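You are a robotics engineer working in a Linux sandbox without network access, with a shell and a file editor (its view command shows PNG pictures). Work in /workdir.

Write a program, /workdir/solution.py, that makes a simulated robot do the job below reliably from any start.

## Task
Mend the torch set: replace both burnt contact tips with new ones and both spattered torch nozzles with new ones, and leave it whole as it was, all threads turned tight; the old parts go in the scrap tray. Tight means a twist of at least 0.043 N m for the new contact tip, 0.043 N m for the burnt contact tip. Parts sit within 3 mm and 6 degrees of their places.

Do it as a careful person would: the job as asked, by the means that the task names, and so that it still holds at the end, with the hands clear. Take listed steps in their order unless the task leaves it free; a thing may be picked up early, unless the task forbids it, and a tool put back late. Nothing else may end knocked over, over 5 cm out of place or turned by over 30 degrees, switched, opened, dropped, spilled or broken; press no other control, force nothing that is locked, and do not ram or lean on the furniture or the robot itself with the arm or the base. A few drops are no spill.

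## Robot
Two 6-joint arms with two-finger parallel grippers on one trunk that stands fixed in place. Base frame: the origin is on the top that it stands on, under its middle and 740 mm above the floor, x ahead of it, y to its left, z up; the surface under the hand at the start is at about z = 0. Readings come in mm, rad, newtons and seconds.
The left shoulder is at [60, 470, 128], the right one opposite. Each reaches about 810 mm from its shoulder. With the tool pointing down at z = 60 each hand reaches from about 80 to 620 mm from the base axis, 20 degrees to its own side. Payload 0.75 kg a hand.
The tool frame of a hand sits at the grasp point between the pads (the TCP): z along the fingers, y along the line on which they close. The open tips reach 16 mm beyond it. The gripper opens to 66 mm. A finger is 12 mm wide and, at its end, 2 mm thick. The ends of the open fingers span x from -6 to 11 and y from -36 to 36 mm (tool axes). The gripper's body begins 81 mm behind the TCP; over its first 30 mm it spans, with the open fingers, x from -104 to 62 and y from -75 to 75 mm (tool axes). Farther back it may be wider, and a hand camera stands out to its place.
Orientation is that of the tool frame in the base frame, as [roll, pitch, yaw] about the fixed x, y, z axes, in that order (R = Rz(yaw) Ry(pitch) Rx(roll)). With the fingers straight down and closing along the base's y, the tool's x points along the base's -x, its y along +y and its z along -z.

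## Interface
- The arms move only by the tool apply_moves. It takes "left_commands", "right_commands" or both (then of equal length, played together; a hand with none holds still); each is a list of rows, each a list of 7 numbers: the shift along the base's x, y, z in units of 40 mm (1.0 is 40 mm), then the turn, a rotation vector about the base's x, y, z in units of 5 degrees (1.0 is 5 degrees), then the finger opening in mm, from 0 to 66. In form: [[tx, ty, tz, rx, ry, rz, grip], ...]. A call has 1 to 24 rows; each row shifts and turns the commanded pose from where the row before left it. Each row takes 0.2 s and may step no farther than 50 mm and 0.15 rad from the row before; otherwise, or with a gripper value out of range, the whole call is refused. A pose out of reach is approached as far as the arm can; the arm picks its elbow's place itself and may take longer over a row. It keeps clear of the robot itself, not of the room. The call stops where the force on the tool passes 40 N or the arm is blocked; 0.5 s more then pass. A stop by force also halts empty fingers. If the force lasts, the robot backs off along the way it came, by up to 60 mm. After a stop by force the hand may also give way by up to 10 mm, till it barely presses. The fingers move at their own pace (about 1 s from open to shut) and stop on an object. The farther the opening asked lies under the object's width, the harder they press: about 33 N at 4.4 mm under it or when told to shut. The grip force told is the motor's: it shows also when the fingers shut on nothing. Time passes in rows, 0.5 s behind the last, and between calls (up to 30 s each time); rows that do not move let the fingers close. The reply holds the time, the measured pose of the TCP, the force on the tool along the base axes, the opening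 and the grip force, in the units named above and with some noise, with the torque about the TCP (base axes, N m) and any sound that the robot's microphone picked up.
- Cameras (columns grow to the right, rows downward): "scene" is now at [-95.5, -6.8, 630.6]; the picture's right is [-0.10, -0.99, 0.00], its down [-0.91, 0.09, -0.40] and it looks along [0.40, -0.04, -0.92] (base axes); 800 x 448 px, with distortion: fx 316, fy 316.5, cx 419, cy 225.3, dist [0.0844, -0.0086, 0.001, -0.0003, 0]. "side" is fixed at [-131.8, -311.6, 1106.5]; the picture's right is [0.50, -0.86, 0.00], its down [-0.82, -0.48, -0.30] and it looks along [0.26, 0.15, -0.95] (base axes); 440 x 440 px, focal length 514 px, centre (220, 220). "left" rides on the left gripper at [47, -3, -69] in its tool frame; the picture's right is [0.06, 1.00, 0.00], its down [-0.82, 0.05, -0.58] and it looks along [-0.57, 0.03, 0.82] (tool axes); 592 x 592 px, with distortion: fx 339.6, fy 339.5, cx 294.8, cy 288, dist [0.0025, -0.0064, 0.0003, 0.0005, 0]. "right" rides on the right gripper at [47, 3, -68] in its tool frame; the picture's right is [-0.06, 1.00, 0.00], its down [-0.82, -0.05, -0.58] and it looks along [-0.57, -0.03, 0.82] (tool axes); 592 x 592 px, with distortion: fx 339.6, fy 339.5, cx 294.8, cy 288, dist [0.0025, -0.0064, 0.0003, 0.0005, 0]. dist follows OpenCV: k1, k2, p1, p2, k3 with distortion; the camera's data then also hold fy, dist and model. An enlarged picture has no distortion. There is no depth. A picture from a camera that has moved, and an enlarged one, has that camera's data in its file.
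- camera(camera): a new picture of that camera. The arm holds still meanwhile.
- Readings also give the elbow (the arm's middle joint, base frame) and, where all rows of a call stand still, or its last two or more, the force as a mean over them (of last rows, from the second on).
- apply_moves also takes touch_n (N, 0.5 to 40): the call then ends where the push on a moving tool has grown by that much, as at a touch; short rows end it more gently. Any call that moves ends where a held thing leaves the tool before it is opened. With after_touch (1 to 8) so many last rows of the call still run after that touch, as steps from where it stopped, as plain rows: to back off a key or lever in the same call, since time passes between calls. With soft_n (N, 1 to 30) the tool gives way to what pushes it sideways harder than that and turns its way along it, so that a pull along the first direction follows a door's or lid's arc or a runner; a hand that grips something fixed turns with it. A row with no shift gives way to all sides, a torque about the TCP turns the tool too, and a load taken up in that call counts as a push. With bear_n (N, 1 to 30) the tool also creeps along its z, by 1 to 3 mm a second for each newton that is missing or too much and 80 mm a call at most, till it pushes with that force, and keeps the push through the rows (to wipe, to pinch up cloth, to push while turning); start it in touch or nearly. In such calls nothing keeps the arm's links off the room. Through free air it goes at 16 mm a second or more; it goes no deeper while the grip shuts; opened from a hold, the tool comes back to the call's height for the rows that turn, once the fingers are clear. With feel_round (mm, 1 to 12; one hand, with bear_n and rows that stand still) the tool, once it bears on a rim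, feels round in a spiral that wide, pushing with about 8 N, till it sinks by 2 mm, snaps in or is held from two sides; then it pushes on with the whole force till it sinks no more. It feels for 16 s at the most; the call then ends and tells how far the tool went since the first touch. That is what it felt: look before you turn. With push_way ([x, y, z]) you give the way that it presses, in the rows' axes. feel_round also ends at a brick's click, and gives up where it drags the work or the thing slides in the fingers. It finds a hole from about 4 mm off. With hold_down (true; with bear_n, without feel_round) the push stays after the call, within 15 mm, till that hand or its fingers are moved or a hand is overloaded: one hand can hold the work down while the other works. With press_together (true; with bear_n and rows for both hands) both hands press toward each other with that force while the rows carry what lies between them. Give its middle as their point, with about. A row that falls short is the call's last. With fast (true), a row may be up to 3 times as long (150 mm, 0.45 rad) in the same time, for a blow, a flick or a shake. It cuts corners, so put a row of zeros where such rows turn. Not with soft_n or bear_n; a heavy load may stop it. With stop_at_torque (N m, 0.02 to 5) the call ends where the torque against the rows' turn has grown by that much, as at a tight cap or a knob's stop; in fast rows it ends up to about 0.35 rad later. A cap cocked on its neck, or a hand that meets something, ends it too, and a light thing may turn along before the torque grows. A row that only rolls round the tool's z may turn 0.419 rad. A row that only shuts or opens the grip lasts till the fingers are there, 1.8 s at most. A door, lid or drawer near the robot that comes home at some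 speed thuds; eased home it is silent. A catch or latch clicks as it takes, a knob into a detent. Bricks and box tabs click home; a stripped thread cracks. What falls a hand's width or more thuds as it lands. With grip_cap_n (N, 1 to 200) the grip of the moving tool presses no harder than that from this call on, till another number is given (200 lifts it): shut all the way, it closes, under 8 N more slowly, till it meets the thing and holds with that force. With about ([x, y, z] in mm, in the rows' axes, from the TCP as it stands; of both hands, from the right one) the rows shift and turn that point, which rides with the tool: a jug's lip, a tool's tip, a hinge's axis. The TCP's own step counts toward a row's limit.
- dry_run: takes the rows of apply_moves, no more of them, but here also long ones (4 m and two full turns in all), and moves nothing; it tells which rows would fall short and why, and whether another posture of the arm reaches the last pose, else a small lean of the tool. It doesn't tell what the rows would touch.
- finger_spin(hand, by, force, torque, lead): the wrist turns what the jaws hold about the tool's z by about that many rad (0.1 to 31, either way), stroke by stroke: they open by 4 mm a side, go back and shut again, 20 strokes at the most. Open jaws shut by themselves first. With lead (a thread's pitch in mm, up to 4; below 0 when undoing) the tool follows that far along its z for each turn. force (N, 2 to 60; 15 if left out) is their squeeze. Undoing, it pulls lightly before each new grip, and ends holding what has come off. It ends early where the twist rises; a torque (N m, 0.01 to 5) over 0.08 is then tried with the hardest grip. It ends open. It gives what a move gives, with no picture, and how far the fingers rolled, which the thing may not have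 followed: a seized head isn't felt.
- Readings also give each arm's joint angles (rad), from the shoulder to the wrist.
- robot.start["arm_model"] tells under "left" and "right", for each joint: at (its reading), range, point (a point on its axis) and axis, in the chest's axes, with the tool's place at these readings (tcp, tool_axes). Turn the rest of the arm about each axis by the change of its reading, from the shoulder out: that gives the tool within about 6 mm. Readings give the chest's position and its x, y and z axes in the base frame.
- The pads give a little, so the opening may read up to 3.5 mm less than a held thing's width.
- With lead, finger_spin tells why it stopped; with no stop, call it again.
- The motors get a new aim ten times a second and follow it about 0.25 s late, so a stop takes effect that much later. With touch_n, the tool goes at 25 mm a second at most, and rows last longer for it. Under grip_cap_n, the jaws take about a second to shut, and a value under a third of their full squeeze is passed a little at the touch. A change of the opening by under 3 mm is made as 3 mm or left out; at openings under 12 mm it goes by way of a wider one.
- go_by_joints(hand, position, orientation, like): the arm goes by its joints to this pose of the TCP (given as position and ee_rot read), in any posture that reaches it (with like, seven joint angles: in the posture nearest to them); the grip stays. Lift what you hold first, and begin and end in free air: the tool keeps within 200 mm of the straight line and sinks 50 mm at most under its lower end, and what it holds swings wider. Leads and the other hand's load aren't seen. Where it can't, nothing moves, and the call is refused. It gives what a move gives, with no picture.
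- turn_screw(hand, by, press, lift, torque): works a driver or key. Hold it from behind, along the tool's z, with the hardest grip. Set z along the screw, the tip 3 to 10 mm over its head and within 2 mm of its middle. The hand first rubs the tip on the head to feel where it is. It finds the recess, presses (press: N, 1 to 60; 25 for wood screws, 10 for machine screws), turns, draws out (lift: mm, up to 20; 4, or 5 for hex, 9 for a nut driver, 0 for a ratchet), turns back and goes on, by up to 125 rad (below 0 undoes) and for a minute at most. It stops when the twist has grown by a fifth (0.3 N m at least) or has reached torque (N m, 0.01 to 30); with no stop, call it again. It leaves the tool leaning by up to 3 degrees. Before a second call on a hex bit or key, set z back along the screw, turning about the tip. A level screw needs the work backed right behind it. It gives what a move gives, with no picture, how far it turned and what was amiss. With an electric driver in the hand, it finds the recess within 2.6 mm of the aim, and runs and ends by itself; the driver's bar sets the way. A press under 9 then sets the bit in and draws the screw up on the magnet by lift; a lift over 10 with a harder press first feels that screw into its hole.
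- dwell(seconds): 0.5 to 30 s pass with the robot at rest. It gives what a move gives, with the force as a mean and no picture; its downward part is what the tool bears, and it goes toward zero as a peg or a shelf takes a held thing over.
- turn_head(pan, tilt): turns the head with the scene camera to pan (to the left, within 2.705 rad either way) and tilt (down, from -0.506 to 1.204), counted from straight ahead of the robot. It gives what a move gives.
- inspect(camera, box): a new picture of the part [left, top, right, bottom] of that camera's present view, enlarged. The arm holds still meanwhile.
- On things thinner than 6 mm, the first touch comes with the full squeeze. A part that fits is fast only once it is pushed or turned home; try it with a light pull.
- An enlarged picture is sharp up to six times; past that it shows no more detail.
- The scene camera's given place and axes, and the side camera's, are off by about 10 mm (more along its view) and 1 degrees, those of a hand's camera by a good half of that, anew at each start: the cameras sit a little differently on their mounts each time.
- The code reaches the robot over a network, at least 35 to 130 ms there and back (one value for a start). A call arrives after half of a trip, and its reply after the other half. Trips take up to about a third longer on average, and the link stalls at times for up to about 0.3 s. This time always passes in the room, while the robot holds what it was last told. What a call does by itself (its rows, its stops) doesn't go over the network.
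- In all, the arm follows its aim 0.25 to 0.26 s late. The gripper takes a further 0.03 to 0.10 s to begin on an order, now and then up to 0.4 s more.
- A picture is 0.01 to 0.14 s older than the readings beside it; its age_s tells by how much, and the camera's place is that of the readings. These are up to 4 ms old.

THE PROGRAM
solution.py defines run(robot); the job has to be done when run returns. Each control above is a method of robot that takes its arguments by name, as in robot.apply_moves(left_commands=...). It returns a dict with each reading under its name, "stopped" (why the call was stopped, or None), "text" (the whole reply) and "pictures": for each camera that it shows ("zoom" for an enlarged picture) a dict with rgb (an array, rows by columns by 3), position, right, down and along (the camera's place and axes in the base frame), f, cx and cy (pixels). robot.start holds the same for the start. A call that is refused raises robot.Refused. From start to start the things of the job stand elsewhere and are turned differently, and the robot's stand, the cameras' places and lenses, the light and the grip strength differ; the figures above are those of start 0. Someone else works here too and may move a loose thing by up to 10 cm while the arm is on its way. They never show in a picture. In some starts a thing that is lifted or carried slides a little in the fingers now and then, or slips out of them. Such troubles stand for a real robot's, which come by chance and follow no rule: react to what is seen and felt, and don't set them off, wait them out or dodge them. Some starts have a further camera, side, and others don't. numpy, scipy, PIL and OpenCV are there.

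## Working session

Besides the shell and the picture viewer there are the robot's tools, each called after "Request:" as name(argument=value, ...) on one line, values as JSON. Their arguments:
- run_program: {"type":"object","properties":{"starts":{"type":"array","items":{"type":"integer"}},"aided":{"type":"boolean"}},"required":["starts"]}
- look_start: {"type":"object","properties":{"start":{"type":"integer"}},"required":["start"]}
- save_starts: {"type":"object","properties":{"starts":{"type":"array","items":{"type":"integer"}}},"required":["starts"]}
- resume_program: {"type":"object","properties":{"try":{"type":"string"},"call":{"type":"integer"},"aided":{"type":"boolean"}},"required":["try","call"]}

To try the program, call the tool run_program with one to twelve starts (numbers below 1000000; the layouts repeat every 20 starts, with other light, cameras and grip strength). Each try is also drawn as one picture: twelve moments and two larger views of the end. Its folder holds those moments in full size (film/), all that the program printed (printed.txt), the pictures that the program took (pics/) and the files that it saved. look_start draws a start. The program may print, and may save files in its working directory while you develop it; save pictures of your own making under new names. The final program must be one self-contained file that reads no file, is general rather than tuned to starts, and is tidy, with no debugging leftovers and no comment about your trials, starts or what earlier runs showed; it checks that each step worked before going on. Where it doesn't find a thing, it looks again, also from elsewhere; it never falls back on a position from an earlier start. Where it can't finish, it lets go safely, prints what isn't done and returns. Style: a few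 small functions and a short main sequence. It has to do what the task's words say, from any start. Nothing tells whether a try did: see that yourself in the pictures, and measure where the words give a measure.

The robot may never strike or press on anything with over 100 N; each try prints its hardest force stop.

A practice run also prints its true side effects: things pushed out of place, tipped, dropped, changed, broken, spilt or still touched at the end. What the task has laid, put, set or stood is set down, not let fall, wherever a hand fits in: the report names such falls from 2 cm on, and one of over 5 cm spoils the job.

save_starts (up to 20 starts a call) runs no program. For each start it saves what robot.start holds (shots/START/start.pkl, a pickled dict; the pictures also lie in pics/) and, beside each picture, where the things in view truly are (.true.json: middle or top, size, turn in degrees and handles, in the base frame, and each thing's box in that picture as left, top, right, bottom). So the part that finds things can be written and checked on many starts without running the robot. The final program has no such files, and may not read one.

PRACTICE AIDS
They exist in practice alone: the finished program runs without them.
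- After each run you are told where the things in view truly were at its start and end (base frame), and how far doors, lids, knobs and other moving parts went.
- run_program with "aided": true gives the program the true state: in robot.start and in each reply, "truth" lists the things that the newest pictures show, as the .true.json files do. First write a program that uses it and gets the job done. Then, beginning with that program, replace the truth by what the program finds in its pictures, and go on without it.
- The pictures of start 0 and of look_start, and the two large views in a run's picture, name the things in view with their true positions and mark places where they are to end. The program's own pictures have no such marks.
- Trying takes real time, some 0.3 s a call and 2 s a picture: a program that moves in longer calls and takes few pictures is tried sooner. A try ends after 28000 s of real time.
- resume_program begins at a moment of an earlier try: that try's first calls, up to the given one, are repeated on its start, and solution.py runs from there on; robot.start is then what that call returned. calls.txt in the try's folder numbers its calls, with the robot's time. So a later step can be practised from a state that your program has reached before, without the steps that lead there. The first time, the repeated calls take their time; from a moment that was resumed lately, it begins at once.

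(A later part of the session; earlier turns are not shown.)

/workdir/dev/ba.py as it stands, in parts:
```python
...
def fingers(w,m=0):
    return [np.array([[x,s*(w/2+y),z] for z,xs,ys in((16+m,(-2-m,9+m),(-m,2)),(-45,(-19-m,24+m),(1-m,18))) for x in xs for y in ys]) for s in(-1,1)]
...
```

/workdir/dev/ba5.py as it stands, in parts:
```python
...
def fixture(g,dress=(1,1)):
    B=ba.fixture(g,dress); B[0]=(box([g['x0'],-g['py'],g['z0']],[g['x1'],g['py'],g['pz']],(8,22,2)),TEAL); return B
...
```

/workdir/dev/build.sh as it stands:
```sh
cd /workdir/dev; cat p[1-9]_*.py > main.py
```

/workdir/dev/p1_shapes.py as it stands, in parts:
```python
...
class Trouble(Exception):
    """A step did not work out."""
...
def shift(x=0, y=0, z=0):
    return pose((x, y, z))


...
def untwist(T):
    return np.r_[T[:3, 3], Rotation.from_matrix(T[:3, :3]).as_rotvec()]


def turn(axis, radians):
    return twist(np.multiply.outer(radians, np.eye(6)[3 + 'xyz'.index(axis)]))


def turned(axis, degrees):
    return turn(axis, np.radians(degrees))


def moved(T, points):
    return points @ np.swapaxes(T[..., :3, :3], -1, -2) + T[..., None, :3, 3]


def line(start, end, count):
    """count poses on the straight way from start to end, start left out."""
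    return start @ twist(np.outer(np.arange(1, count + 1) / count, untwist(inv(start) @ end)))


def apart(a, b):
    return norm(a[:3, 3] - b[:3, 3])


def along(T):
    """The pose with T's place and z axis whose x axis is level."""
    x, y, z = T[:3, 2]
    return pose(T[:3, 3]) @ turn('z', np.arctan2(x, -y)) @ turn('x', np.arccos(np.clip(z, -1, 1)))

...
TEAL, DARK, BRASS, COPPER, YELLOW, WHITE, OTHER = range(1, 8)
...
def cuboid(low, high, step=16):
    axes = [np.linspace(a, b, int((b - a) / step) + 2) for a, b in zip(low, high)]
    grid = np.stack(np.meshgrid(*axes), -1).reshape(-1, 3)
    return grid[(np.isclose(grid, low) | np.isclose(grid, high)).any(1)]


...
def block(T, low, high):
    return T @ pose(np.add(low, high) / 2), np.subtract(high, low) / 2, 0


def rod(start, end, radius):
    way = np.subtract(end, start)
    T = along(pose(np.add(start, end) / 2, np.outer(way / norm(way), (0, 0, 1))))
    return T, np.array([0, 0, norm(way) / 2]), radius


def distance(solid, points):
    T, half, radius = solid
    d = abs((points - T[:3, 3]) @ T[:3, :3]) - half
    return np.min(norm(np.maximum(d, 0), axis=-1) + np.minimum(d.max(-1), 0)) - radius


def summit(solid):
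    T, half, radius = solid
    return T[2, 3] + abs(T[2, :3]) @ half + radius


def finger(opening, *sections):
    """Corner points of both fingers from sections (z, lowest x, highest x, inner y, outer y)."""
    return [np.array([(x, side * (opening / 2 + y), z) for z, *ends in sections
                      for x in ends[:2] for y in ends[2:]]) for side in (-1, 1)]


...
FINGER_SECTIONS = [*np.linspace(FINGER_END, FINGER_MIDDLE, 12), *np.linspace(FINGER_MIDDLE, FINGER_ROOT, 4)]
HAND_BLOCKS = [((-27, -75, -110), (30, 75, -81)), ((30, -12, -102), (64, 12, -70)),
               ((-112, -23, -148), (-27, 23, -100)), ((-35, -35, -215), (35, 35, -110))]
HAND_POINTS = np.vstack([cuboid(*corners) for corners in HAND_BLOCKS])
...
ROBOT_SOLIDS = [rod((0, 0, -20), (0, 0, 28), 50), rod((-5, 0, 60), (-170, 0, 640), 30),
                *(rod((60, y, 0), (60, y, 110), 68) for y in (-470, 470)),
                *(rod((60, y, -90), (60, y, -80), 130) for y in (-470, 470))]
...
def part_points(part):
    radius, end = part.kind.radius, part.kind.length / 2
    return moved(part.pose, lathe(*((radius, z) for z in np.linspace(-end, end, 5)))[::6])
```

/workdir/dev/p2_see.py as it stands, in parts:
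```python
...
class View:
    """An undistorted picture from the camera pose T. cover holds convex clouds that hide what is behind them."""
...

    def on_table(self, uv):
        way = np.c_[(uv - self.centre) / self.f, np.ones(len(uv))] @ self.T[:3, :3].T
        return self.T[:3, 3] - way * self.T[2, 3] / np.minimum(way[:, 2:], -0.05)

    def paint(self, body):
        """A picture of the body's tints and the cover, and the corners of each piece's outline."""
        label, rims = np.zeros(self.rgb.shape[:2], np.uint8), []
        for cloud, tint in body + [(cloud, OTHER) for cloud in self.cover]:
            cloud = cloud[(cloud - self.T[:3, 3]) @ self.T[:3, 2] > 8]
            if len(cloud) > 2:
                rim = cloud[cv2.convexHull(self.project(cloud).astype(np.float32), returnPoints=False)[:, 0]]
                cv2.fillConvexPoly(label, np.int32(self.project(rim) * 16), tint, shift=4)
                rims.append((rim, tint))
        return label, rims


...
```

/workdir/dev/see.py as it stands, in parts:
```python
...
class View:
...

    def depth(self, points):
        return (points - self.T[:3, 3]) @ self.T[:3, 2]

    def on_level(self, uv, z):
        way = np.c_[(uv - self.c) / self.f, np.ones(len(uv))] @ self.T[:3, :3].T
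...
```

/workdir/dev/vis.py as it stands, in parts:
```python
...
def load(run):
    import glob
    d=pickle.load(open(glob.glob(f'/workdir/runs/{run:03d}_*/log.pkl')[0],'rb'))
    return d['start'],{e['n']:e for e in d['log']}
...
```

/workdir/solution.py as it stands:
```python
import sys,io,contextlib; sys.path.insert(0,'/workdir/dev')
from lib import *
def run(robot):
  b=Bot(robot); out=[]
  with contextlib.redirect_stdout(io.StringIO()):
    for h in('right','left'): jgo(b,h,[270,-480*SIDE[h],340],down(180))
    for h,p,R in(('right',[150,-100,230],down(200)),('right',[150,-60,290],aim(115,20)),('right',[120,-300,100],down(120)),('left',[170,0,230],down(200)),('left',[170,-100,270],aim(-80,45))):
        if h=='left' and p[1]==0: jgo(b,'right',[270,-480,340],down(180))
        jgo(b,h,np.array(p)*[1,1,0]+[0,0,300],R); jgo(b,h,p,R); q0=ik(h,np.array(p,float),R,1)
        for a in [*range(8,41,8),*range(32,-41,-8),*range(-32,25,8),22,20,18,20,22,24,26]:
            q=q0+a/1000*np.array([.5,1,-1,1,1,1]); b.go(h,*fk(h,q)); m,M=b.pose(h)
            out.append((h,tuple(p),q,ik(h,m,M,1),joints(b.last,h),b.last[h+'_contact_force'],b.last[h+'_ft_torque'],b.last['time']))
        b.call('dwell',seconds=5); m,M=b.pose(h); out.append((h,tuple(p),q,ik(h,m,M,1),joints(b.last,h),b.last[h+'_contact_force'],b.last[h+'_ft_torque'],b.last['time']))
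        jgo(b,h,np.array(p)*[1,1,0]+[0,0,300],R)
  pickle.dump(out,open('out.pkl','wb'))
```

```bash
cd /workdir; cut -c1-230 runs/009_start0/printed.txt | head -70; echo; cut -c1-260 runs/008_start0/printed.txt | head -24; echo; cat runs/010_start0/solution.py | head -40; cut -c1-200 runs/010_start0/printed.txt | head -30
```

```text
2 back 315.9 [146.8, -136.8, 171.6] q [0.031, 1.386, -2.018] F [-0.5, -2.5, -2.0] Tz 0.01 19.5 0.1  []
3 shut 317.3 [147.0, -135.8, 172.3] q [0.033, 1.388, -2.025] F [-0.4, -1.0, 0.4] Tz -0.01 9.0 11.2  []
4 turn 319.9 [147.7, -135.7, 171.9] q [0.037, 1.408, 1.955] F [-0.4, -4.1, -0.7] Tz 0.04 9.0 10.9  []
    [([147.0, -135.0, 152.0], 50.0, 0)]
7 back 323.6 [147.5, -136.2, 172.1] q [0.024, 1.431, -1.977] F [0.1, -1.1, 0.8] Tz -0.01 20.2 0.0  []
8 shut 325.2 [147.3, -135.3, 172.1] q [0.026, 1.428, -1.991] F [-0.8, -2.5, 0.7] Tz 0.01 8.8 21.1  []
9 turn 327.8 [147.4, -134.8, 171.8] q [0.035, 1.449, 1.988] F [0.7, 2.1, 0.8] Tz 0.01 8.8 21.4  []
11 back 331.4 [147.1, -135.9, 172.2] q [0.026, 1.475, -1.979] F [-1.8, -2.7, -1.0] Tz 0.02 19.7 0.0  []
12 shut 333.0 [146.7, -134.9, 172.2] q [0.026, 1.471, -1.99] F [-1.4, -0.9, 0.8] Tz -0.03 8.8 20.9  []
13 turn 335.6 [148.3, -134.8, 172.1] q [0.031, 1.487, 1.99] F [0.0, -2.5, 0.5] Tz 0.03 9.0 20.0  []
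15 back 339.2 [147.9, -136.1, 172.5] q [0.026, 1.506, -1.979] F [0.1, -1.2, -0.2] Tz 0.0 19.9 0.1  []
16 shut 340.8 [147.7, -134.4, 172.2] q [0.023, 1.497, -1.988] F [-0.3, 1.7, 0.3] Tz 0.02 9.0 17.5  []
17 turn 343.4 [147.0, -133.6, 172.3] q [0.03, 1.51, 1.993] F [0.2, 4.5, 0.7] Tz 0.0 9.0 18.2  []
19 back 346.9 [147.5, -136.0, 171.9] q [0.024, 1.527, -1.981] F [-0.7, -0.5, -0.7] Tz 0.0 20.2 0.0  []
20 shut 348.5 [147.3, -134.1, 172.0] q [0.024, 1.518, -1.991] F [0.5, 1.7, -0.6] Tz -0.02 9.0 18.8  []
21 turn 351.5 [145.1, -131.3, 172.5] q [0.037, 1.525, 1.991] F [-0.2, 9.0, 0.3] Tz 0.11 8.4 16.6  []
23 back 356.0 [146.6, -134.7, 172.0] q [0.042, 1.536, -1.984] F [-0.5, 0.1, -0.5] Tz 0.0 20.2 0.0  []
24 shut 357.6 [146.6, -134.2, 172.0] q [0.044, 1.536, -1.995] F [-0.4, 2.5, 0.1] Tz -0.02 9.0 17.3  []
25 turn 361.9 [140.3, -131.3, 173.2] q [0.066, 1.55, 1.97] F [0.3, 1.2, -0.6] Tz -0.01 0.0 15.3 stopped in row 10 (right hand): the held thing left the tool; the commanded pose is now the measured one []
    [([147.0, -135.0, 149.0], -78.0, 0)]
27 hold 363.5 [140.4, -131.3, 173.2] q [0.066, 1.55, 1.97] F [-0.4, -0.7, -0.2] Tz -0.02 0.0 15.1  []
real 42.76633429527283
    [([147.0, -135.0, 149.0], -78.0, 0)]
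30 back 367.0 [145.5, -137.1, 174.7] q [0.058, 1.59, -0.986] F [2.4, -4.5, 0.1] Tz -0.02 20.2 0.8  []
32 shut 8 370.6 [147.2, -132.0, 173.8] q [0.054, 1.58, -1.0] F [5.0, -0.9, -0.4] Tz 0.02 8.8 17.6  []
33 turn 373.0 [147.6, -130.5, 173.5] q [0.051, 1.571, -0.504] F [7.3, 4.8, 2.6] Tz 0.06 8.6 17.4  []
34 turn 375.4 [149.0, -130.9, 173.4] q [0.044, 1.571, 0.002] F [9.1, 4.2, 2.7] Tz 0.06 8.8 18.0  []
    [([147.0, -135.0, 149.0], -78.0, 0)]
37 back 377.7 [141.6, -132.1, 173.2] q [0.066, 1.583, -0.988] F [1.6, 0.1, -1.0] Tz 0.0 20.2 0.7  []
39 shut 12 381.3 [145.3, -129.9, 173.0] q [0.058, 1.569, -1.004] F [5.3, 5.3, 0.5] Tz 0.04 9.0 16.6  []
40 turn 383.7 [147.5, -130.1, 173.0] q [0.052, 1.569, -0.506] F [6.9, 3.2, 0.2] Tz 0.05 8.8 16.1  []
41 turn 386.1 [149.2, -130.7, 172.7] q [0.047, 1.567, -0.007] F [6.9, 4.2, 1.2] Tz 0.03 9.0 16.6  []
    [([147.0, -135.0, 149.0], -78.0, 0)]
44 back 388.4 [141.6, -132.0, 172.4] q [0.072, 1.578, -0.995] F [-0.1, 0.1, -0.3] Tz 0.01 19.9 0.2  []
46 shut 20 391.6 [145.7, -130.2, 172.2] q [0.065, 1.567, -1.009] F [3.8, 6.5, -0.2] Tz 0.08 9.0 19.8  []
47 turn 394.0 [147.7, -130.5, 172.4] q [0.058, 1.566, -0.508] F [6.5, 5.6, 0.7] Tz 0.06 8.8 19.6  []
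48 turn 396.4 [149.2, -130.8, 172.1] q [0.051, 1.564, -0.003] F [8.7, 4.8, 2.2] Tz 0.07 8.8 19.4  []
    [([147.0, -135.0, 149.0], -79.0, 0)]
51 back 398.7 [142.4, -132.9, 171.5] q [0.072, 1.578, -0.991] F [1.2, -0.5, -0.5] Tz 0.03 20.2 0.8  []
53 shut 200 401.2 [146.3, -130.7, 172.5] q [0.066, 1.571, -1.005] F [5.4, 4.3, 0.7] Tz 0.01 8.6 32.7  []
54 turn 403.6 [147.9, -130.6, 172.7] q [0.059, 1.567, -0.513] F [7.5, 4.4, -0.5] Tz 0.17 8.4 33.1  []
55 turn 406.0 [149.1, -131.1, 172.6] q [0.054, 1.567, -0.012] F [7.5, 3.4, 0.6] Tz 0.12 8.4 32.7  []
    [([147.0, -135.0, 149.0], -84.0, 0)]

7 settled t 270.7 p [ 149.4 -134.6  179.6] err [ 1.   2.3 11.8] rot [ 1.45 -0.51  0.24] F [-0.5, 0.2, 0.8] T [0.04, -0.04, 0.01] w 8.6 32.8 
    [([149.0, -135.0, 167.0], -83.0, 0)]
9 down [2.5, 0] t 273.2 p [ 148.7 -136.5  169.3] err [0. 0. 0.] rot [0. 0. 0.] F [-1.3, -1.3, -2.0] T [0.07, -0.03, -0.01] w 8.6 32.7 stopped in row 9 (right hand): the force on the tool changed by as much as was asked; the commanded pose now lies on the row's
    [([149.0, -137.0, 157.0], -83.0, 0)]
17 settled t 280.7 p [ 146.5 -138.7  179.9] err [-0.7  1.1 -4.6] rot [-0.8   0.02 -0.16] F [-1.3, 0.5, -0.3] T [0.13, -0.02, -0.01] w 8.6 33.4 
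    [([147.0, -139.0, 168.0], -83.0, 1)]
19 down [0, -3.5] t 283.8 p [ 147.  -140.   169.8] err [0. 0. 0.] rot [0. 0. 0.] F [-1.0, -3.3, -1.1] T [0.1, -0.04, -0.03] w 8.6 33.4 stopped in row 12 (right hand): the force on the tool changed by as much as was asked; the commanded pose now lies on the row
    [([147.0, -140.0, 158.0], -83.0, 1)]
27 settled t 291.3 p [ 152.2 -134.   174.5] err [ 2.1  2.6 -2.3] rot [-0.29  0.15  0.08] F [0.6, 1.6, 0.5] T [0.11, -0.02, 0.05] w 8.6 33.3 
    [([152.0, -134.0, 162.0], -84.0, 1)]
29 feel t 306.9 p [ 146.8 -134.5  165.1] err [0. 0. 0.] rot [0. 0. 0.] F [0.9, 1.1, 1.7] T [0.1, 0.04, 0.01] w 8.6 32.6 stopped in row 4 (right hand): it sank and bears again, or is held from two sides; the commanded pose is now the measured one
right joints allow a turn about the tool's z of: [3.316, -2.793] | the right tool went since the first touch: [-4.4, 1.2, -4.3] | stopped in row 4 (right hand): it sank and bears again, or is held from two sides; the commanded pose is now the measured one
    [([147.0, -135.0, 153.0], -83.0, 0)]
real 46.65932822227478
    [([147.0, -135.0, 153.0], -83.0, 0)]
38 settled t 314.1 p [ 147.  -135.6  166.2] err [-0.3 -0.9 -4.9] rot [-0.53  0.35 -0.04] F [0.2, 0.7, -0.6] T [-0.08, 0.01, 0.0] w 19.5 0.1 
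real 52.18036985397339
39 spin t 347.3 p [ 146.  -135.9  158. ] err [ -1.3  -1.2 -13.1] rot [ 0.48 -0.16 10.84] F [0.4, 4.1, -2.2] T [-0.09, 0.07, -0.04] w 11.1 14.6 the grip shut on nothing
fingers rolled: 6.109 | strokes: 3 | stopped: the grip shut on nothing [1.319, -0.033, 0.0, 1.847, 0.0, 1.307, -0.476]
    [([147.0, -135.0, 152.0], -72.0, 0)]
real 78.39826846122742
41 spin t 376.8 p [ 146.2 -136.1  154.3] err [ -1.1  -1.4 -16.8] rot [  0.02  -1.91 101.36] F [0.2, 0.2, 0.5] T [0.01, -0.02, -0.02] w 16.4 0.0 the twist at the wrist rose to the torque asked for
fingers rolled: 3.142 | strokes: 4 | stopped: the twist at the wrist rose to the torque asked for [1.319, -0.035, 0.0, 1.862, 0.0, 1.288, -2.058]
    [([147.0, -135.0, 151.0], 110.0, 0)]

import sys; sys.path.insert(0,'/workdir/dev')
from lib import *
def run(robot):
  b=Bot(robot)
  try:
    h='right'; N=np.array([147,-135,0.]); b.grip[h]=0
    b.go('left',[240,330,300]); jgo(b,'left',[250,400,330],down(180))
    b.by(h,[0,0,40]); b.go(h,[300,-300,200]); b.by(h,[0,0,-195],touch_n=6); b.go(h,grip=66); b.by(h,[0,0,200])
    b.zoom('scene',[365,185,505,270])
    def view(X,half=60):
        P=b.cam(h)['pictures'][h]; b.zoom(h,boxat(P,X,half))
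    jgo(b,h,[232,-341,100],down(200)); b.go(h,[232,-341,30]); view([232,-341,5],75)
    b.go(h,[220,-262,130]); b.go(h,[220,-262,55],down(180)); view([220,-262,13],130)
    b.by(h,[0,0,200])
    for az,pitch,roll,dist in ((110,60,0,50),(110,30,0,40),(110,0,0,30),(130,0,0,30),(50,0,0,30),(50,0,180,30),(110,0,180,30)):
        R=aim(az,pitch,roll); p=N+[0,0,165 if roll==0 else 175]-R[:,2]*dist
        if jgo(b,h,p+[0,0,120],R):
            b.go(h,p); b.show(h); view(N+[0,0,125],90); b.go(h,p+[0,0,120])
    b.cam('scene')
  finally: b.save()
2 268.7 q [ 0.35 -0.45  1.66 -0.    1.93  0.35] dq [-5.99 18.32 17.03  3.   -1.95  1.01] [] None
9 285.9 q [ 0.64 -0.38  2.39  0.    1.13  0.29] dq [-4.5  23.52 -3.84  3.    6.73 -6.44] [] None
18 294.1 q [ 1.03 -0.32  1.66  0.4   1.46  2.28] dq [-2.44 21.7  14.37 -4.19  5.29 -9.66] [] None
19  t 295.5 p [ 156.2 -157.9  205.9] err [ 0.65  0.59 -2.4 ] rot [-0.88  0.14  0.25] F [1.0, 1.2, 0.7] T [-0.04, 0.02, 0.05] w 65.5 0.0 
23 298.6 q [ 0.72 -0.49  2.11  1.03  1.22  1.72] dq [  5.17  25.53  -6.38 -15.21   9.26   5.45] [] None
24  t 300.0 p [ 156.3 -169.7  186.5] err [-2.55 -2.15  1.5 ] rot [-0.46 -0.28  0.4 ] F [0.4, -0.8, 2.4] T [0.0, 0.04, 0.12] w 65.5 0.1 
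solution.py:17: UserWarning: Gimbal lock detected. Setting third angle to zero since it is not possible to uniquely determine all angles.
  if jgo(b,h,p+[0,0,120],R):
28 303.1 q [ 0.62 -0.39  2.46  1.7   1.33  1.06] dq [  3.18  -3.41  -1.07 -11.32  -6.95   5.06] [] None
29  t 304.5 p [ 156.9 -163.2  164.3] err [-0.36 -0.01 -0.7 ] rot [-0.51 -0.35  0.15] F [-0.2, 0.7, 2.1] T [-0.04, -0.05, -0.03] w 65.5 0.0 
33 307.3 q [ 0.6  -0.12  2.21  1.52  1.66  1.05] dq [ 3.34 -3.82 16.03 -0.1  -8.89 -1.54] [] None
34  t 308.7 p [ 167.  -156.6  166.8] err [0.72 1.38 1.8 ] rot [ 0.01 -0.    0.1 ] F [1.1, 0.6, 1.2] T [0.07, 0.07, 0.04] w 65.5 0.0 
38 314.2 q [ 1.94 -0.53  2.55  1.33 -1.12  2.08] dq [-3.11 17.52 -1.35 10.3   6.78 -4.51] [] None
39  t 315.6 p [ 127.9 -156.7  165.6] err [0.18 1.28 0.6 ] rot [-0.19  0.59 -0.12] F [0.0, 0.3, 1.4] T [-0.05, 0.05, 0.04] w 65.5 0.1 
43 320.3 q [ 1.94 -0.54  2.53  1.35 -1.11 -1.11] dq [ 0.89 15.8  10.35  7.24  0.73  4.78] [] None
44  t 321.7 p [ 127.4 -157.1  176.3] err [-0.32  0.88  1.3 ] rot [-0.2   0.59 -0.08] F [-0.5, 0.3, 2.1] T [-0.05, 0.06, 0.02] w 65.5 0.0 
48 326.8 q [ 0.62 -0.41  2.44  1.69  1.32 -2.04] dq [-3.82 -2.12  2.68 -4.96 -8.57  3.71] [] None
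49  t 328.2 p [ 157.6 -162.1  174.4] err [ 0.34  1.09 -0.6 ] rot [-0.32 -0.39 -0.22] F [0.3, 0.9, 0.6] T [-0.1, -0.02, -0.03] w 65.5 0.0 
```

```bash
cd /workdir; cat runs/011_start1/solution.py; python - <<'E'
import pickle,numpy as np
np.set_printoptions(precision=0,suppress=True,linewidth=200)
out=pickle.load(open('runs/012_start2/out.pkl','rb'))
rows=[o for o in out if o[0]=='right' and o[1]==(150,-60,290)]
for o in rows: print((o[2]-rows[0][2])*1000,(o[3]-o[2])*1000)
E
```

```text
import sys; sys.path.insert(0,'/workdir/dev')
from lib import *
def run(robot):
  b=Bot(robot)
  try:
    necks=sorted({tuple(t['centre']) for t in robot.start['truth'] if 'spattered' in t['name'] and 'centre' in t},key=lambda c:c[1])
    print(necks)
    N={'right':np.array([*necks[0][:2],0.]),'left':np.array([*necks[-1][:2],0.])}
    def park(h): jgo(b,h,[270,-480*SIDE[h],340],down(180))
    park('right'); park('left')
    b.call('turn_head',pan=0.0,tilt=1.2)
    P=b.cam('scene')['pictures']['scene']
    b.zoom('scene',[330,135,660,320])
    for h,o in (('right','left'),('left','right')):
        s=SIDE[h]
        def shot(p,R,flip=None):
            if jgo(b,h,p,R,flip): b.cam(h)
        shot([180,-280*s,170],down(-110*s))
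        b.go(h,grip=24); b.cam(h); b.go(h,grip=45)
        jgo(b,h,[180,-280*s,300],down(-110*s))
        for yaw in (-150,-90,-20,60,160): shot(N[h]+[0,0,215],down(yaw*s))
        jgo(b,h,N[h]+[0,0,300],down(180))
        shot(N[o]+[0,0,250],aim(85*s,50))
        shot(N[o]+[0,0,280],aim(110*s,25))
        shot(N[h]+[0,0,280],aim(115*s,20))
        shot(N[h]+[0,-20*s,300],aim(115*s,0))
        shot(N[h]+[0,0,280],aim(55*s,20))
        shot(N[h]+[0,0,260],aim(55*s,50))
        jgo(b,h,N[h]+[0,-50*s,320],down(180))
        park(h)
  finally: b.save()
[0. 0. 0. 0. 0. 0.] [-2. 12. 10. -7. -6. -7.]
[ 4.  8. -8.  8.  8.  8.] [-4.  4. 16. -8. -5. -7.]
[  8.  16. -16.  16.  16.  16.] [ -4.   0.  15. -10.  -5.  -5.]
[ 12.  24. -24.  24.  24.  24.] [-1. -0. 14. -8. -7. -1.]
[ 16.  32. -32.  32.  32.  32.] [-2. -0. 16. -9. -9. -1.]
[ 12.  24. -24.  24.  24.  24.] [ 2.  7.  8. -3. -2.  5.]
[  8.  16. -16.  16.  16.  16.] [ 3. 16. -1. -3.  3.  5.]
[ 4.  8. -8.  8.  8.  8.] [ 1. 23. -1. -3.  7. -2.]
[0. 0. 0. 0. 0. 0.] [ 2. 29.  3.  2.  2. -4.]
[-4. -8.  8. -8. -8. -8.] [ 4. 28. -1. -8.  3.  5.]
[ -8. -16.  16. -16. -16. -16.] [ 3. 26.  3. -0.  1.  1.]
[-12. -24.  24. -24. -24. -24.] [ 3. 27.  4.  3.  3. -6.]
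[-16. -32.  32. -32. -32. -32.] [ 4. 26.  2. -4. -1.  1.]
[-20. -40.  40. -40. -40. -40.] [ 3. 26.  4. -1.  2. -3.]
[-24. -48.  48. -48. -48. -48.] [ 6. 27. -2. -7.  5.  5.]
[-20. -40.  40. -40. -40. -40.] [ 1. 19.  6. -7. -2. -4.]
[-16. -32.  32. -32. -32. -32.] [-2. 10. 13. -9.  0. -0.]
[-12. -24.  24. -24. -24. -24.] [-2.  3. 12. -8. -2.  0.]
[ -8. -16.  16. -16. -16. -16.] [-3.  2. 17. -4. -2. -7.]
[-4. -8.  8. -8. -8. -8.] [ -4.  -0.  16. -12.   0.  -1.]
[0. 0. 0. 0. 0. 0.] [-2. -2. 17. -9. -5. -5.]
[ 4.  8. -8.  8.  8.  8.] [ -4.  -4.  16. -15.  -4.   0.]
[  8.  16. -16.  16.  16.  16.] [ -2.  -1.  17. -12.  -6.  -1.]
[  7.  14. -14.  14.  14.  14.] [-0.  2. 14. -8. -5.  1.]
[  6.  12. -12.  12.  12.  12.] [ 1.  5. 10. -6. -2.  4.]
[  5.  10. -10.  10.  10.  10.] [ 3.  6.  9. -7. -2.  6.]
[  6.  12. -12.  12.  12.  12.] [  2.   4.   9. -12.  -4.   6.]
[  7.  14. -14.  14.  14.  14.] [-0.  2. 11. -8. -4.  3.]
[  8.  16. -16.  16.  16.  16.] [ -2.   1.  11. -11.  -3.   1.]
[  9.  18. -18.  18.  18.  18.] [-2.  3. 14. -5. -2. -6.]
[  9.  18. -18.  18.  18.  18.] [-1.  4. 11. -5. -3. -5.]
```

```bash
cd /workdir; python - <<'E'
import pickle,numpy as np,sys
sys.path.insert(0,'dev')
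from kin import *
np.set_printoptions(precision=2,suppress=True,linewidth=200)
for s in (1,2,12):
  out=pickle.load(open(f'runs/012_start{s}/out.pkl','rb'))
  d=np.array([o[3]-o[4] for o in out])*1000; print(d.mean(0),d.std(0))
out=pickle.load(open('runs/012_start2/out.pkl','rb'))
rows=[o for o in out if o[0]=='right' and o[1]==(150,-60,290)]
for o in rows[6:18]: print(((o[4]-o[2])*1000).round(0),((o[3]-o[2])*1000).round(0))
E
grep -m3 "ee_rot" runs/011_start1/printed.txt; python - <<'E'
import pickle
d=pickle.load(open('/workdir/runs/011_start1/log.pkl','rb'))
for e in d['log'][4:9]: print(e['name'],{k:v for k,v in e['reply'].items() if k.startswith('right')})
E
```

```text
[ 0.19  0.18 -0.28 -0.74  0.27  1.19] [0.71 0.9  1.2  1.04 1.39 1.25]
[ 0.35  0.17 -0.39 -0.76  0.33  1.4 ] [0.79 0.89 1.1  0.87 1.32 1.07]
[ 0.14  0.15 -0.29 -0.57  0.24  1.02] [0.77 0.84 1.13 1.07 1.23 1.16]
[ 4. 16. -0. -2.  3.  4.] [ 3. 16. -1. -3.  3.  5.]
[ 1. 24. -1. -1.  7. -4.] [ 1. 23. -1. -3.  7. -2.]
[ 2. 29.  3.  3.  1. -6.] [ 2. 29.  3.  2.  2. -4.]
[ 4. 30. -3. -8.  4.  4.] [ 4. 28. -1. -8.  3.  5.]
[ 3. 27.  3.  0.  2. -0.] [ 3. 26.  3. -0.  1.  1.]
[ 3. 28.  4.  3.  3. -8.] [ 3. 27.  4.  3.  3. -6.]
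[ 4. 26.  3. -3.  0. -0.] [ 4. 26.  2. -4. -1.  1.]
[ 2. 27.  5.  0.  3. -4.] [ 3. 26.  4. -1.  2. -3.]
[ 6. 28. -1. -4.  6.  2.] [ 6. 27. -2. -7.  5.  5.]
[ 2. 18.  7. -7. -4. -4.] [ 1. 19.  6. -7. -2. -4.]
[-2. 10. 13. -8.  2. -2.] [-2. 10. 13. -9.  0. -0.]
[-2.  4. 11. -9. -1. -1.] [-2.  3. 12. -8. -2.  0.]
inspect {}
go_by_joints {'right_position': [180.6, -280.3, 166.0], 'right_ee_rot': [3.14, -0.026, -1.93], 'right_contact_force': [1.7, 2.1, 0.2], 'right_ft_torque': [-0.09, 0.07, -0.02], 'right_width': 66.1, 'right_gripper_force': 0.0, 'right_joint angles': [1.007, -0.405, 0.0, 2.183, -0.003, 1.389, -0.206], 'right_elbow': [26.2, -524.0, 427.1]}
camera {}
apply_moves {'right_position': [180.2, -279.8, 165.5], 'right_ee_rot': [3.137, -0.022, -1.92], 'right_contact_force': [1.9, 1.6, -0.4], 'right_mean force': [1.14, 1.97, 0.51], 'right_ft_torque': [0.02, -0.03, 0.03], 'right_width': 24.3, 'right_gripper_force': 0.1, 'right_joint angles': [1.007, -0.407, 0.0, 2.185, 0.0, 1.386, -0.215], 'right_elbow': [26.2, -524.0, 427.1], "right joints allow a turn about the tool's z of": [3.142, -2.793]}
camera {}
```

```bash
cd /workdir/dev; python - <<'E'
import re
s=open('p1_shapes.py').read()
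s=s.replace('''    return np.min(norm(np.maximum(d, 0), axis=-1) + np.minimum(d.max(-1), 0)) - radius
''','''    return norm(np.maximum(d, 0), axis=-1) + np.minimum(d.max(-1), 0) - radius
''')
s=s.replace('''def summit(solid):
    T, half, radius = solid
    return T[2, 3] + abs(T[2, :3]) @ half + radius


''','''def clearance(solids, points, margins=0):
    """How far each set of points, less their margins, stays from the solids."""
    return np.min([(distance(solid, points) - margins).min(-1) for solid in solids], 0)


''')
s=s.replace('''                      for x in ends[:2] for y in ends[2:]]) for side in (-1, 1)]''','''                      for x in np.linspace(*ends[:2], 3) for y in ends[2:]]) for side in (-1, 1)]''')
s=s.replace('"""Corner points of both fingers','"""Points on both fingers')
s=s.replace('''def apart(a, b):
    return norm(a[:3, 3] - b[:3, 3])
''','''def apart(a, b):
    return norm(a[..., :3, 3] - b[..., :3, 3], axis=-1)


def angle(a, b):
    cosine = ((a[..., :3, :3] * b[..., :3, :3]).sum((-1, -2)) - 1) / 2
    return np.arccos(np.clip(cosine, -1, 1))
''')
open('p1_shapes.py','w').write(s)
s=open('p2_see.py').read()
s=s.replace('''        label, rims = np.zeros(self.rgb.shape[:2], np.uint8), []
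        for cloud, tint in body + [(cloud, OTHER) for cloud in self.cover]:
            cloud = cloud[(cloud - self.T[:3, 3]) @ self.T[:3, 2] > 8]
''','''        label, rims = np.zeros(self.rgb.shape[:2], np.uint8), []
        front = np.mean([self.depth(cloud).mean() for cloud, _ in body]) if body else np.inf
        for cloud, tint in body + [(cloud[self.depth(cloud) < front], OTHER) for cloud in self.cover]:
            cloud = cloud[self.depth(cloud) > 8]
''')
s=s.replace('''    def on_table(self, uv):''','''    def depth(self, points):
        return (points - self.T[:3, 3]) @ self.T[:3, 2]

    def on_table(self, uv):''')
open('p2_see.py','w').write(s)
E
cat > p3_arms.py <<'E'
# ---------------------------------------------------------------- moving

UPPER_ARM, FOREARM, HAND, KINK = 305.85, 300, 199.7, 0.1959
LOWEST_JOINTS = np.array([-2.9, -1.7, 0.3, -2.85, 0.35, -2.85])
HIGHEST_JOINTS = np.array([2.9, 1.15, 3.0, 2.85, 2.15, 2.85])
ERROR_SIGMA = np.array([0.015, 0.006, 0.006, 0.035, 0.035, 0.035, 10, 10, 10])
TRAVEL_HEIGHT = 195
BACK_OFF = shift(z=-45)


class Rig:
    """The robot with its latest readings."""

    def __init__(self, robot):
        self.robot, self.readings = robot, dict(robot.start)

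    def call(self, name, **arguments):
        try:
            reply = getattr(self.robot, name)(**arguments)
        except self.robot.Refused as reason:
            raise Trouble(f'{name} was refused: {reason}')
        self.readings.update(reply)
        return reply

    def picture(self, camera, eye=None, focus=None):
        """A whole picture, or an enlarged one that shows the points focus to the camera at eye."""
        if focus is None:
            return self.call('camera', camera=camera)['pictures'][camera]
        lens = self.robot.start['pictures'][camera]
        size, seen = np.array(lens['rgb'].shape[1::-1]), moved(inv(eye), focus)
        uv = seen[:, :2] / seen[:, 2:] * lens['f'] + (lens['cx'], lens['cy'])
        half = size / 2 * np.clip((np.ptp(uv, axis=0) / size).max(), 1 / 6, 1)
        middle = np.clip((uv.min(0) + uv.max(0)) / 2, half, size - half)
        box = [int(edge) for edge in (*(middle - half), *(middle + half))]
        return self.call('inspect', camera=camera, box=box)['pictures']['zoom']


class Arm:
    """One arm. Its true pose follows from its readings, joint offsets and a shift (error), which are
    fitted to sightings of the fixture. aim is the commanded posture, load the part in its fingers."""

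    def __init__(self, rig, side):
        self.rig, self.side, self.sign = rig, side, 1 if side == 'right' else -1
        self.shoulder = shift(60, -470 * self.sign, 128)
        self.error, self.sightings, self.extra_slack = np.zeros(9), [], np.zeros((2, 6))
        self.aim, self.opening, self.load, self.mount = self.q, 66, None, None

    def chain(self, q):
        """Poses of the elbow, the wrist and the tool for joint angles."""
        q = np.moveaxis(q, -1, 0)
        elbow = self.shoulder @ turn('z', q[0]) @ turn('y', q[1] + KINK) @ shift(z=UPPER_ARM)
        wrist = elbow @ turn('y', q[2] - KINK - np.pi / 2) @ shift(x=FOREARM)
        tool = wrist @ turn('x', q[3]) @ turn('y', q[4]) @ turn('x', q[5]) @ turned('y', 90) @ shift(z=HAND)
        return elbow, wrist, tool

    def solve(self, T):
        """Joint angles for tool poses; out of reach, they lie outside their range."""
        x, y, z = np.moveaxis((inv(self.shoulder) @ T @ shift(z=-HAND))[..., :3, 3], -1, 0)
        span, rise = np.sqrt(x * x + y * y + z * z), np.arctan2(z, np.hypot(x, y))
        upper, fore = (np.arccos(np.clip((a * a + span * span - b * b) / (2 * a * span), -1, 1))
                       for a, b in ((UPPER_ARM, FOREARM), (FOREARM, UPPER_ARM)))
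        yaw = np.arctan2(y, x)
        W = turn('y', rise - fore) @ turn('z', -yaw) @ T @ turned('y', -90)
        return np.stack([yaw, np.pi / 2 - rise - upper - KINK, upper + fore + KINK,
                         np.arctan2(W[..., 1, 0], -W[..., 2, 0]), np.arccos(np.clip(W[..., 0, 0], -1, 1)),
                         np.arctan2(W[..., 0, 1], W[..., 0, 2])], -1)

    def joints(self, T):
        return self.solve(pose(-self.error[6:]) @ T) - self.error[:6]

    def links(self, q):
        return [pose(self.error[6:]) @ T for T in self.chain(q + self.error[:6])]

    def reading(self, name):
        return self.rig.readings[f'{self.side}_{name}']

    @property
    def q(self):
        return self.solve(pose(self.reading('position'), Rotation.from_euler('xyz', self.reading('ee_rot')).as_matrix()))

    @property
    def pose(self):
        return self.links(self.q)[2]

    def learn(self, true_pose):
        """Refits the error to all sightings; the newest counts most."""
        self.sightings.append((self.q, true_pose))
        weights = [0.5] * (len(self.sightings) - 1) + [2]

        def misfit(x):
            self.error = x * ERROR_SIGMA
            return np.concatenate([x] + [untwist(inv(T) @ self.links(q)[2]) * (1, 1, 1, 150, 150, 150) * weight
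                                         for (q, T), weight in zip(self.sightings, weights)])
        misfit(least_squares(misfit, self.error / ERROR_SIGMA).x)

    def solids(self):
        elbow, wrist, tool = self.links(self.q)
        ends = [T[:3, 3] for T in (self.shoulder, elbow, wrist)]
        blocks = HAND_BLOCKS + [((-15, -50, -81), (20, 50, 16))]
        return [rod(*ends[:2], 45), rod(*ends[1:], 40), *(block(tool, *corners) for corners in blocks)]

    def cover(self):
        """Convex clouds round the fingers, the hand and the links."""
        elbow, wrist, tool = self.links(self.q)
        grown = np.add(FINGER_SECTIONS, (0.5, -1.5, 1.5, -0.3, 1.5))
        hand = finger(self.reading('width'), *grown) + [cuboid(*corners) for corners in HAND_BLOCKS]
        return [moved(tool, cloud) for cloud in hand] + [moved(wrist, cuboid((-FOREARM, -35, -35), (35, 35, 35), 70)),
                                                         moved(elbow, cuboid((-40, -40, -UPPER_ARM), (40, 40, 40), 80))]

    def view(self, focus=None, cover=()):
        eye = self.pose @ self.mount
        return View(self.rig.picture(self.side, eye, focus), eye, self.cover()[:2] + list(cover))

    def room(self, q, solids, opening, load=None):
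        """For each posture, the clearance that is left over the margins; far below zero if it is out of range."""
        elbow, wrist, tool = self.links(q)
        groups = [(moved(tool, np.vstack(finger(opening, *FINGER_SECTIONS))), 0), (moved(tool, HAND_POINTS), 6),
                  (moved(wrist, np.outer(np.linspace(-FOREARM, 0, 12), (1, 0, 0))), 45)]
        if load:
            groups.append((moved(tool, part_points(load)), 0))
        margins = np.concatenate([np.full(points.shape[-2], margin) for points, margin in groups])
        room = clearance(solids, np.concatenate([points for points, _ in groups], -2), margins)
        return np.where(in_range(q), room, -1000)

    def rate(self, goals, solids, opening, ways=(shift(z=4), shift(z=30), shift(z=60)), enough=4.5):
        """For each goal, the room (up to enough) while coming from above or along the fingers,
        less a little for strained postures."""
        q = self.joints(np.stack([way @ goals for way in ways] + [ways[0] @ goals @ BACK_OFF], -3))
        able = in_range(q).all(-1) & (np.ptp(q, axis=-2) < 1.2).all(-1)
        strain = (((2 * q - LOWEST_JOINTS - HIGHEST_JOINTS) / (HIGHEST_JOINTS - LOWEST_JOINTS)) ** 6).max((-1, -2))
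        room = np.full(able.shape, -1000.)
        if able.any():
            room[able] = np.minimum(self.room(q[able], solids, opening).min(-1), enough) - strain[able]
        return room

    def follow(self, aims, **options):
        """Sends postures as rows and returns why they were stopped, if they were."""
        for first in range(0, len(aims), 24):
            T = self.chain(np.vstack([self.aim, aims[first:first + 24]]))[2]
            turns = Rotation.from_matrix(T[1:, :3, :3] @ inv(T[:-1, :3, :3])).as_rotvec(degrees=True)
            rows = np.c_[np.diff(T[:, :3, 3], axis=0) / 40, turns / 5, np.full(len(turns), self.opening)]
            stopped = self.rig.call('apply_moves', **{f'{self.side}_commands': rows.tolist()}, **options)['stopped']
            self.aim = aims[first:first + 24][-1]
            if stopped:
                self.aim = self.q if 'measured' in stopped else np.r_[self.aim[:5], self.q[5]]
                return stopped

    def run(self, aims):
        if stopped := self.follow(aims):
            raise Trouble(f'the {self.side} arm {stopped}')

    def slack(self, q):
        """How far friction leaves each joint short of its aim while it moves down (row 0) or up (row 1)."""
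        reach = norm((self.chain(q)[1] - self.shoulder)[:2, 3])
        usual = [(-3, -4 - 0.095 * reach, -17, -3, -6, -4), (3, 8 - 0.02 * reach, 5, 3, 5, 4)]
        return np.divide(usual, 1000) + self.extra_slack

    def glide(self, goal, step=15):
        """Moves straight to goal, leading each joint by its slack, and rests in the middle of the slack."""
        here = self.pose
        path = self.joints(line(here, goal, int(max(apart(here, goal) / step, angle(here, goal) / 0.08)) + 1))
        ways = np.sign(np.diff(np.vstack([self.q, path]), axis=0)) * (abs(path - self.q).max(0) > 0.001)
        low, high = self.slack(path[-1])
        aims = path + (low + high) / 2 + ways * (high - low) / 2
        self.run(np.vstack([aims, aims[-1], aims[-1], path[-1] + (low + high) / 2]))
        return np.array([ways[-1] < 0, ways[-1] > 0])

    def settle(self, goal, tolerance=0.6, step=15):
        """Glides to goal in free air until it is there, and learns the slack on the way."""
        for _ in range(6):
            used = self.glide(goal, step)
            self.extra_slack = np.clip(self.extra_slack + 0.7 * used * (self.joints(goal) - self.q), -0.012, 0.012)
            if apart(self.pose, goal) < tolerance and angle(self.pose, goal) < 0.02 * tolerance:
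                return

    def roll(self, radians, step=0.4, **options):
        """Turns the last joint alone."""
        count = int(abs(radians) / step) + 1
        return self.follow(self.aim + np.outer(np.arange(1, count + 1) / count, (0, 0, 0, 0, 0, radians)), **options)

    def open(self, opening):
        self.opening, self.load = min(opening, 66), None
        self.follow(self.aim[None])

    def shut(self, width, force=200):
        """Shuts the fingers on a thing that should be about width wide."""
        self.opening = 0
        self.follow(self.aim[None], grip_cap_n=force)
        if not self.holds(width):
            raise Trouble(f"the {self.side} hand shut to {self.reading('width')} mm instead of {width}")

    def holds(self, width):
        return width - 4 < self.reading('width') < width + 1.5

    def overhead(self, T, solids):
        """The pose straight over T at which all hangs above the fixture, or the highest free one on the way."""
        points = np.vstack([HAND_POINTS, (0, 0, 16), *([part_points(self.load)] if self.load else [])])
        lifts = pose(np.outer(np.linspace(0, max(0, TRAVEL_HEIGHT - moved(T, points)[:, 2].min()), 11), (0, 0, 1)))
        q = self.joints(lifts @ T)
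        room = self.room(q, solids, max(self.opening, self.reading('width')))
        free = (room[1:] > min(room[0], 3) - 1) & (abs(np.diff(q, axis=0)) < 0.5).all(1)
        return lifts[np.cumprod(free).sum()] @ T

    def spaced(self, *postures):
        """Postures a row apart on the straight ways between the given ones."""
        legs = []
        for a, b in zip(postures, postures[1:]):
            T = self.chain(np.linspace(a, b, 21))[2]
            count = 20 * max(apart(T[1:], T[:-1]).max() / 40, angle(T[1:], T[:-1]).max() / 0.14)
            legs.append(np.linspace(a, b, int(count) + 2)[1:])
        return np.vstack(legs)

    def route(self, goal, solids):
        """A free way in joint space to the posture goal: straight, or by way of another posture."""
        def room(q):
            return self.room(q, solids, max(self.opening, self.reading('width')), self.load).min()
        needed, rng = min(20, room(goal) - 1, max(room(self.q), -5) - 1), np.random.default_rng(0)
        for spread in np.linspace(0, 1, 150):
            via = np.clip((self.q + goal) / 2 + spread * rng.normal(size=6), LOWEST_JOINTS, HIGHEST_JOINTS)
            if room(via) >= needed and room(self.spaced(self.q, via, goal)[1:]) >= needed:
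                return self.spaced(self.aim, via, goal)
        raise Trouble(f'the {self.side} arm finds no free way')

    def travel(self, goal, solids):
        """Goes up, across and down to goal."""
        up, over = self.overhead(self.pose, solids), self.overhead(goal, solids)
        if apart(up, self.pose) > 5:
            self.glide(up, 25)
        self.run(self.route(self.joints(over), solids))
        T = self.chain(self.aim)[2]
        like = np.insert(self.aim * (self.sign, 1, 1, self.sign, 1, self.sign), 2, 0)
        self.rig.call('go_by_joints', hand=self.side, position=T[:3, 3].tolist(), like=like.tolist(),
                      orientation=Rotation.from_matrix(T[:3, :3]).as_euler('xyz').tolist())
        self.glide(goal, 25)


def in_range(q):
    return ((q >= LOWEST_JOINTS) & (q <= HIGHEST_JOINTS)).all(-1)


E
sh build.sh; cd /workdir/dev; python - <<'E'
import pickle,numpy as np,kin,time
from main import *
class R: start=pickle.load(open('/workdir/shots/0/start.pkl','rb'))
rig=Rig(R)
for side in('left','right'):
    a=Arm(rig,side); print(a.q.round(3),R.start[side+'_joint angles'],a.chain(a.q)[0][:3,3].round(1),R.start[side+'_elbow'])
    q=np.random.uniform(LOWEST_JOINTS,HIGHEST_JOINTS,(2000,6)); T=a.chain(q)[2]; q2=a.solve(T); print((abs(q2-q).max(1)<1e-6).mean(), abs(a.chain(q2)[2]-T).max())
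    p,Rm=kin.fk(side,q*[a.sign,1,1,a.sign,1,a.sign]); print(abs(pose(p,Rm)-T).max())
    t=time.time(); a.room(q[:200],ROBOT_SOLIDS*5,20); print(time.time()-t)
E
```

```text
[-1.000e-03 -3.350e-01  1.585e+00  2.000e-03  1.901e+00  0.000e+00] [0.002, -0.335, 0.0, 1.587, -0.002, 1.901, 0.0] [ 17.6 470.  430.9] [18.0, 470.0, 431.0]
0.722 1.2505552149377763e-12
3.410605131648481e-13
0.39466142654418945
[ 3.440e-01 -1.370e-01  1.425e+00 -1.000e-03  1.861e+00  3.440e-01] [0.344, -0.138, 0.0, 1.428, 0.0, 1.861, 0.342] [  77.  -463.9  433.3] [77.0, -464.0, 432.9]
0.7355 1.1084466677857563e-12
3.410605131648481e-13
0.3603215217590332
```

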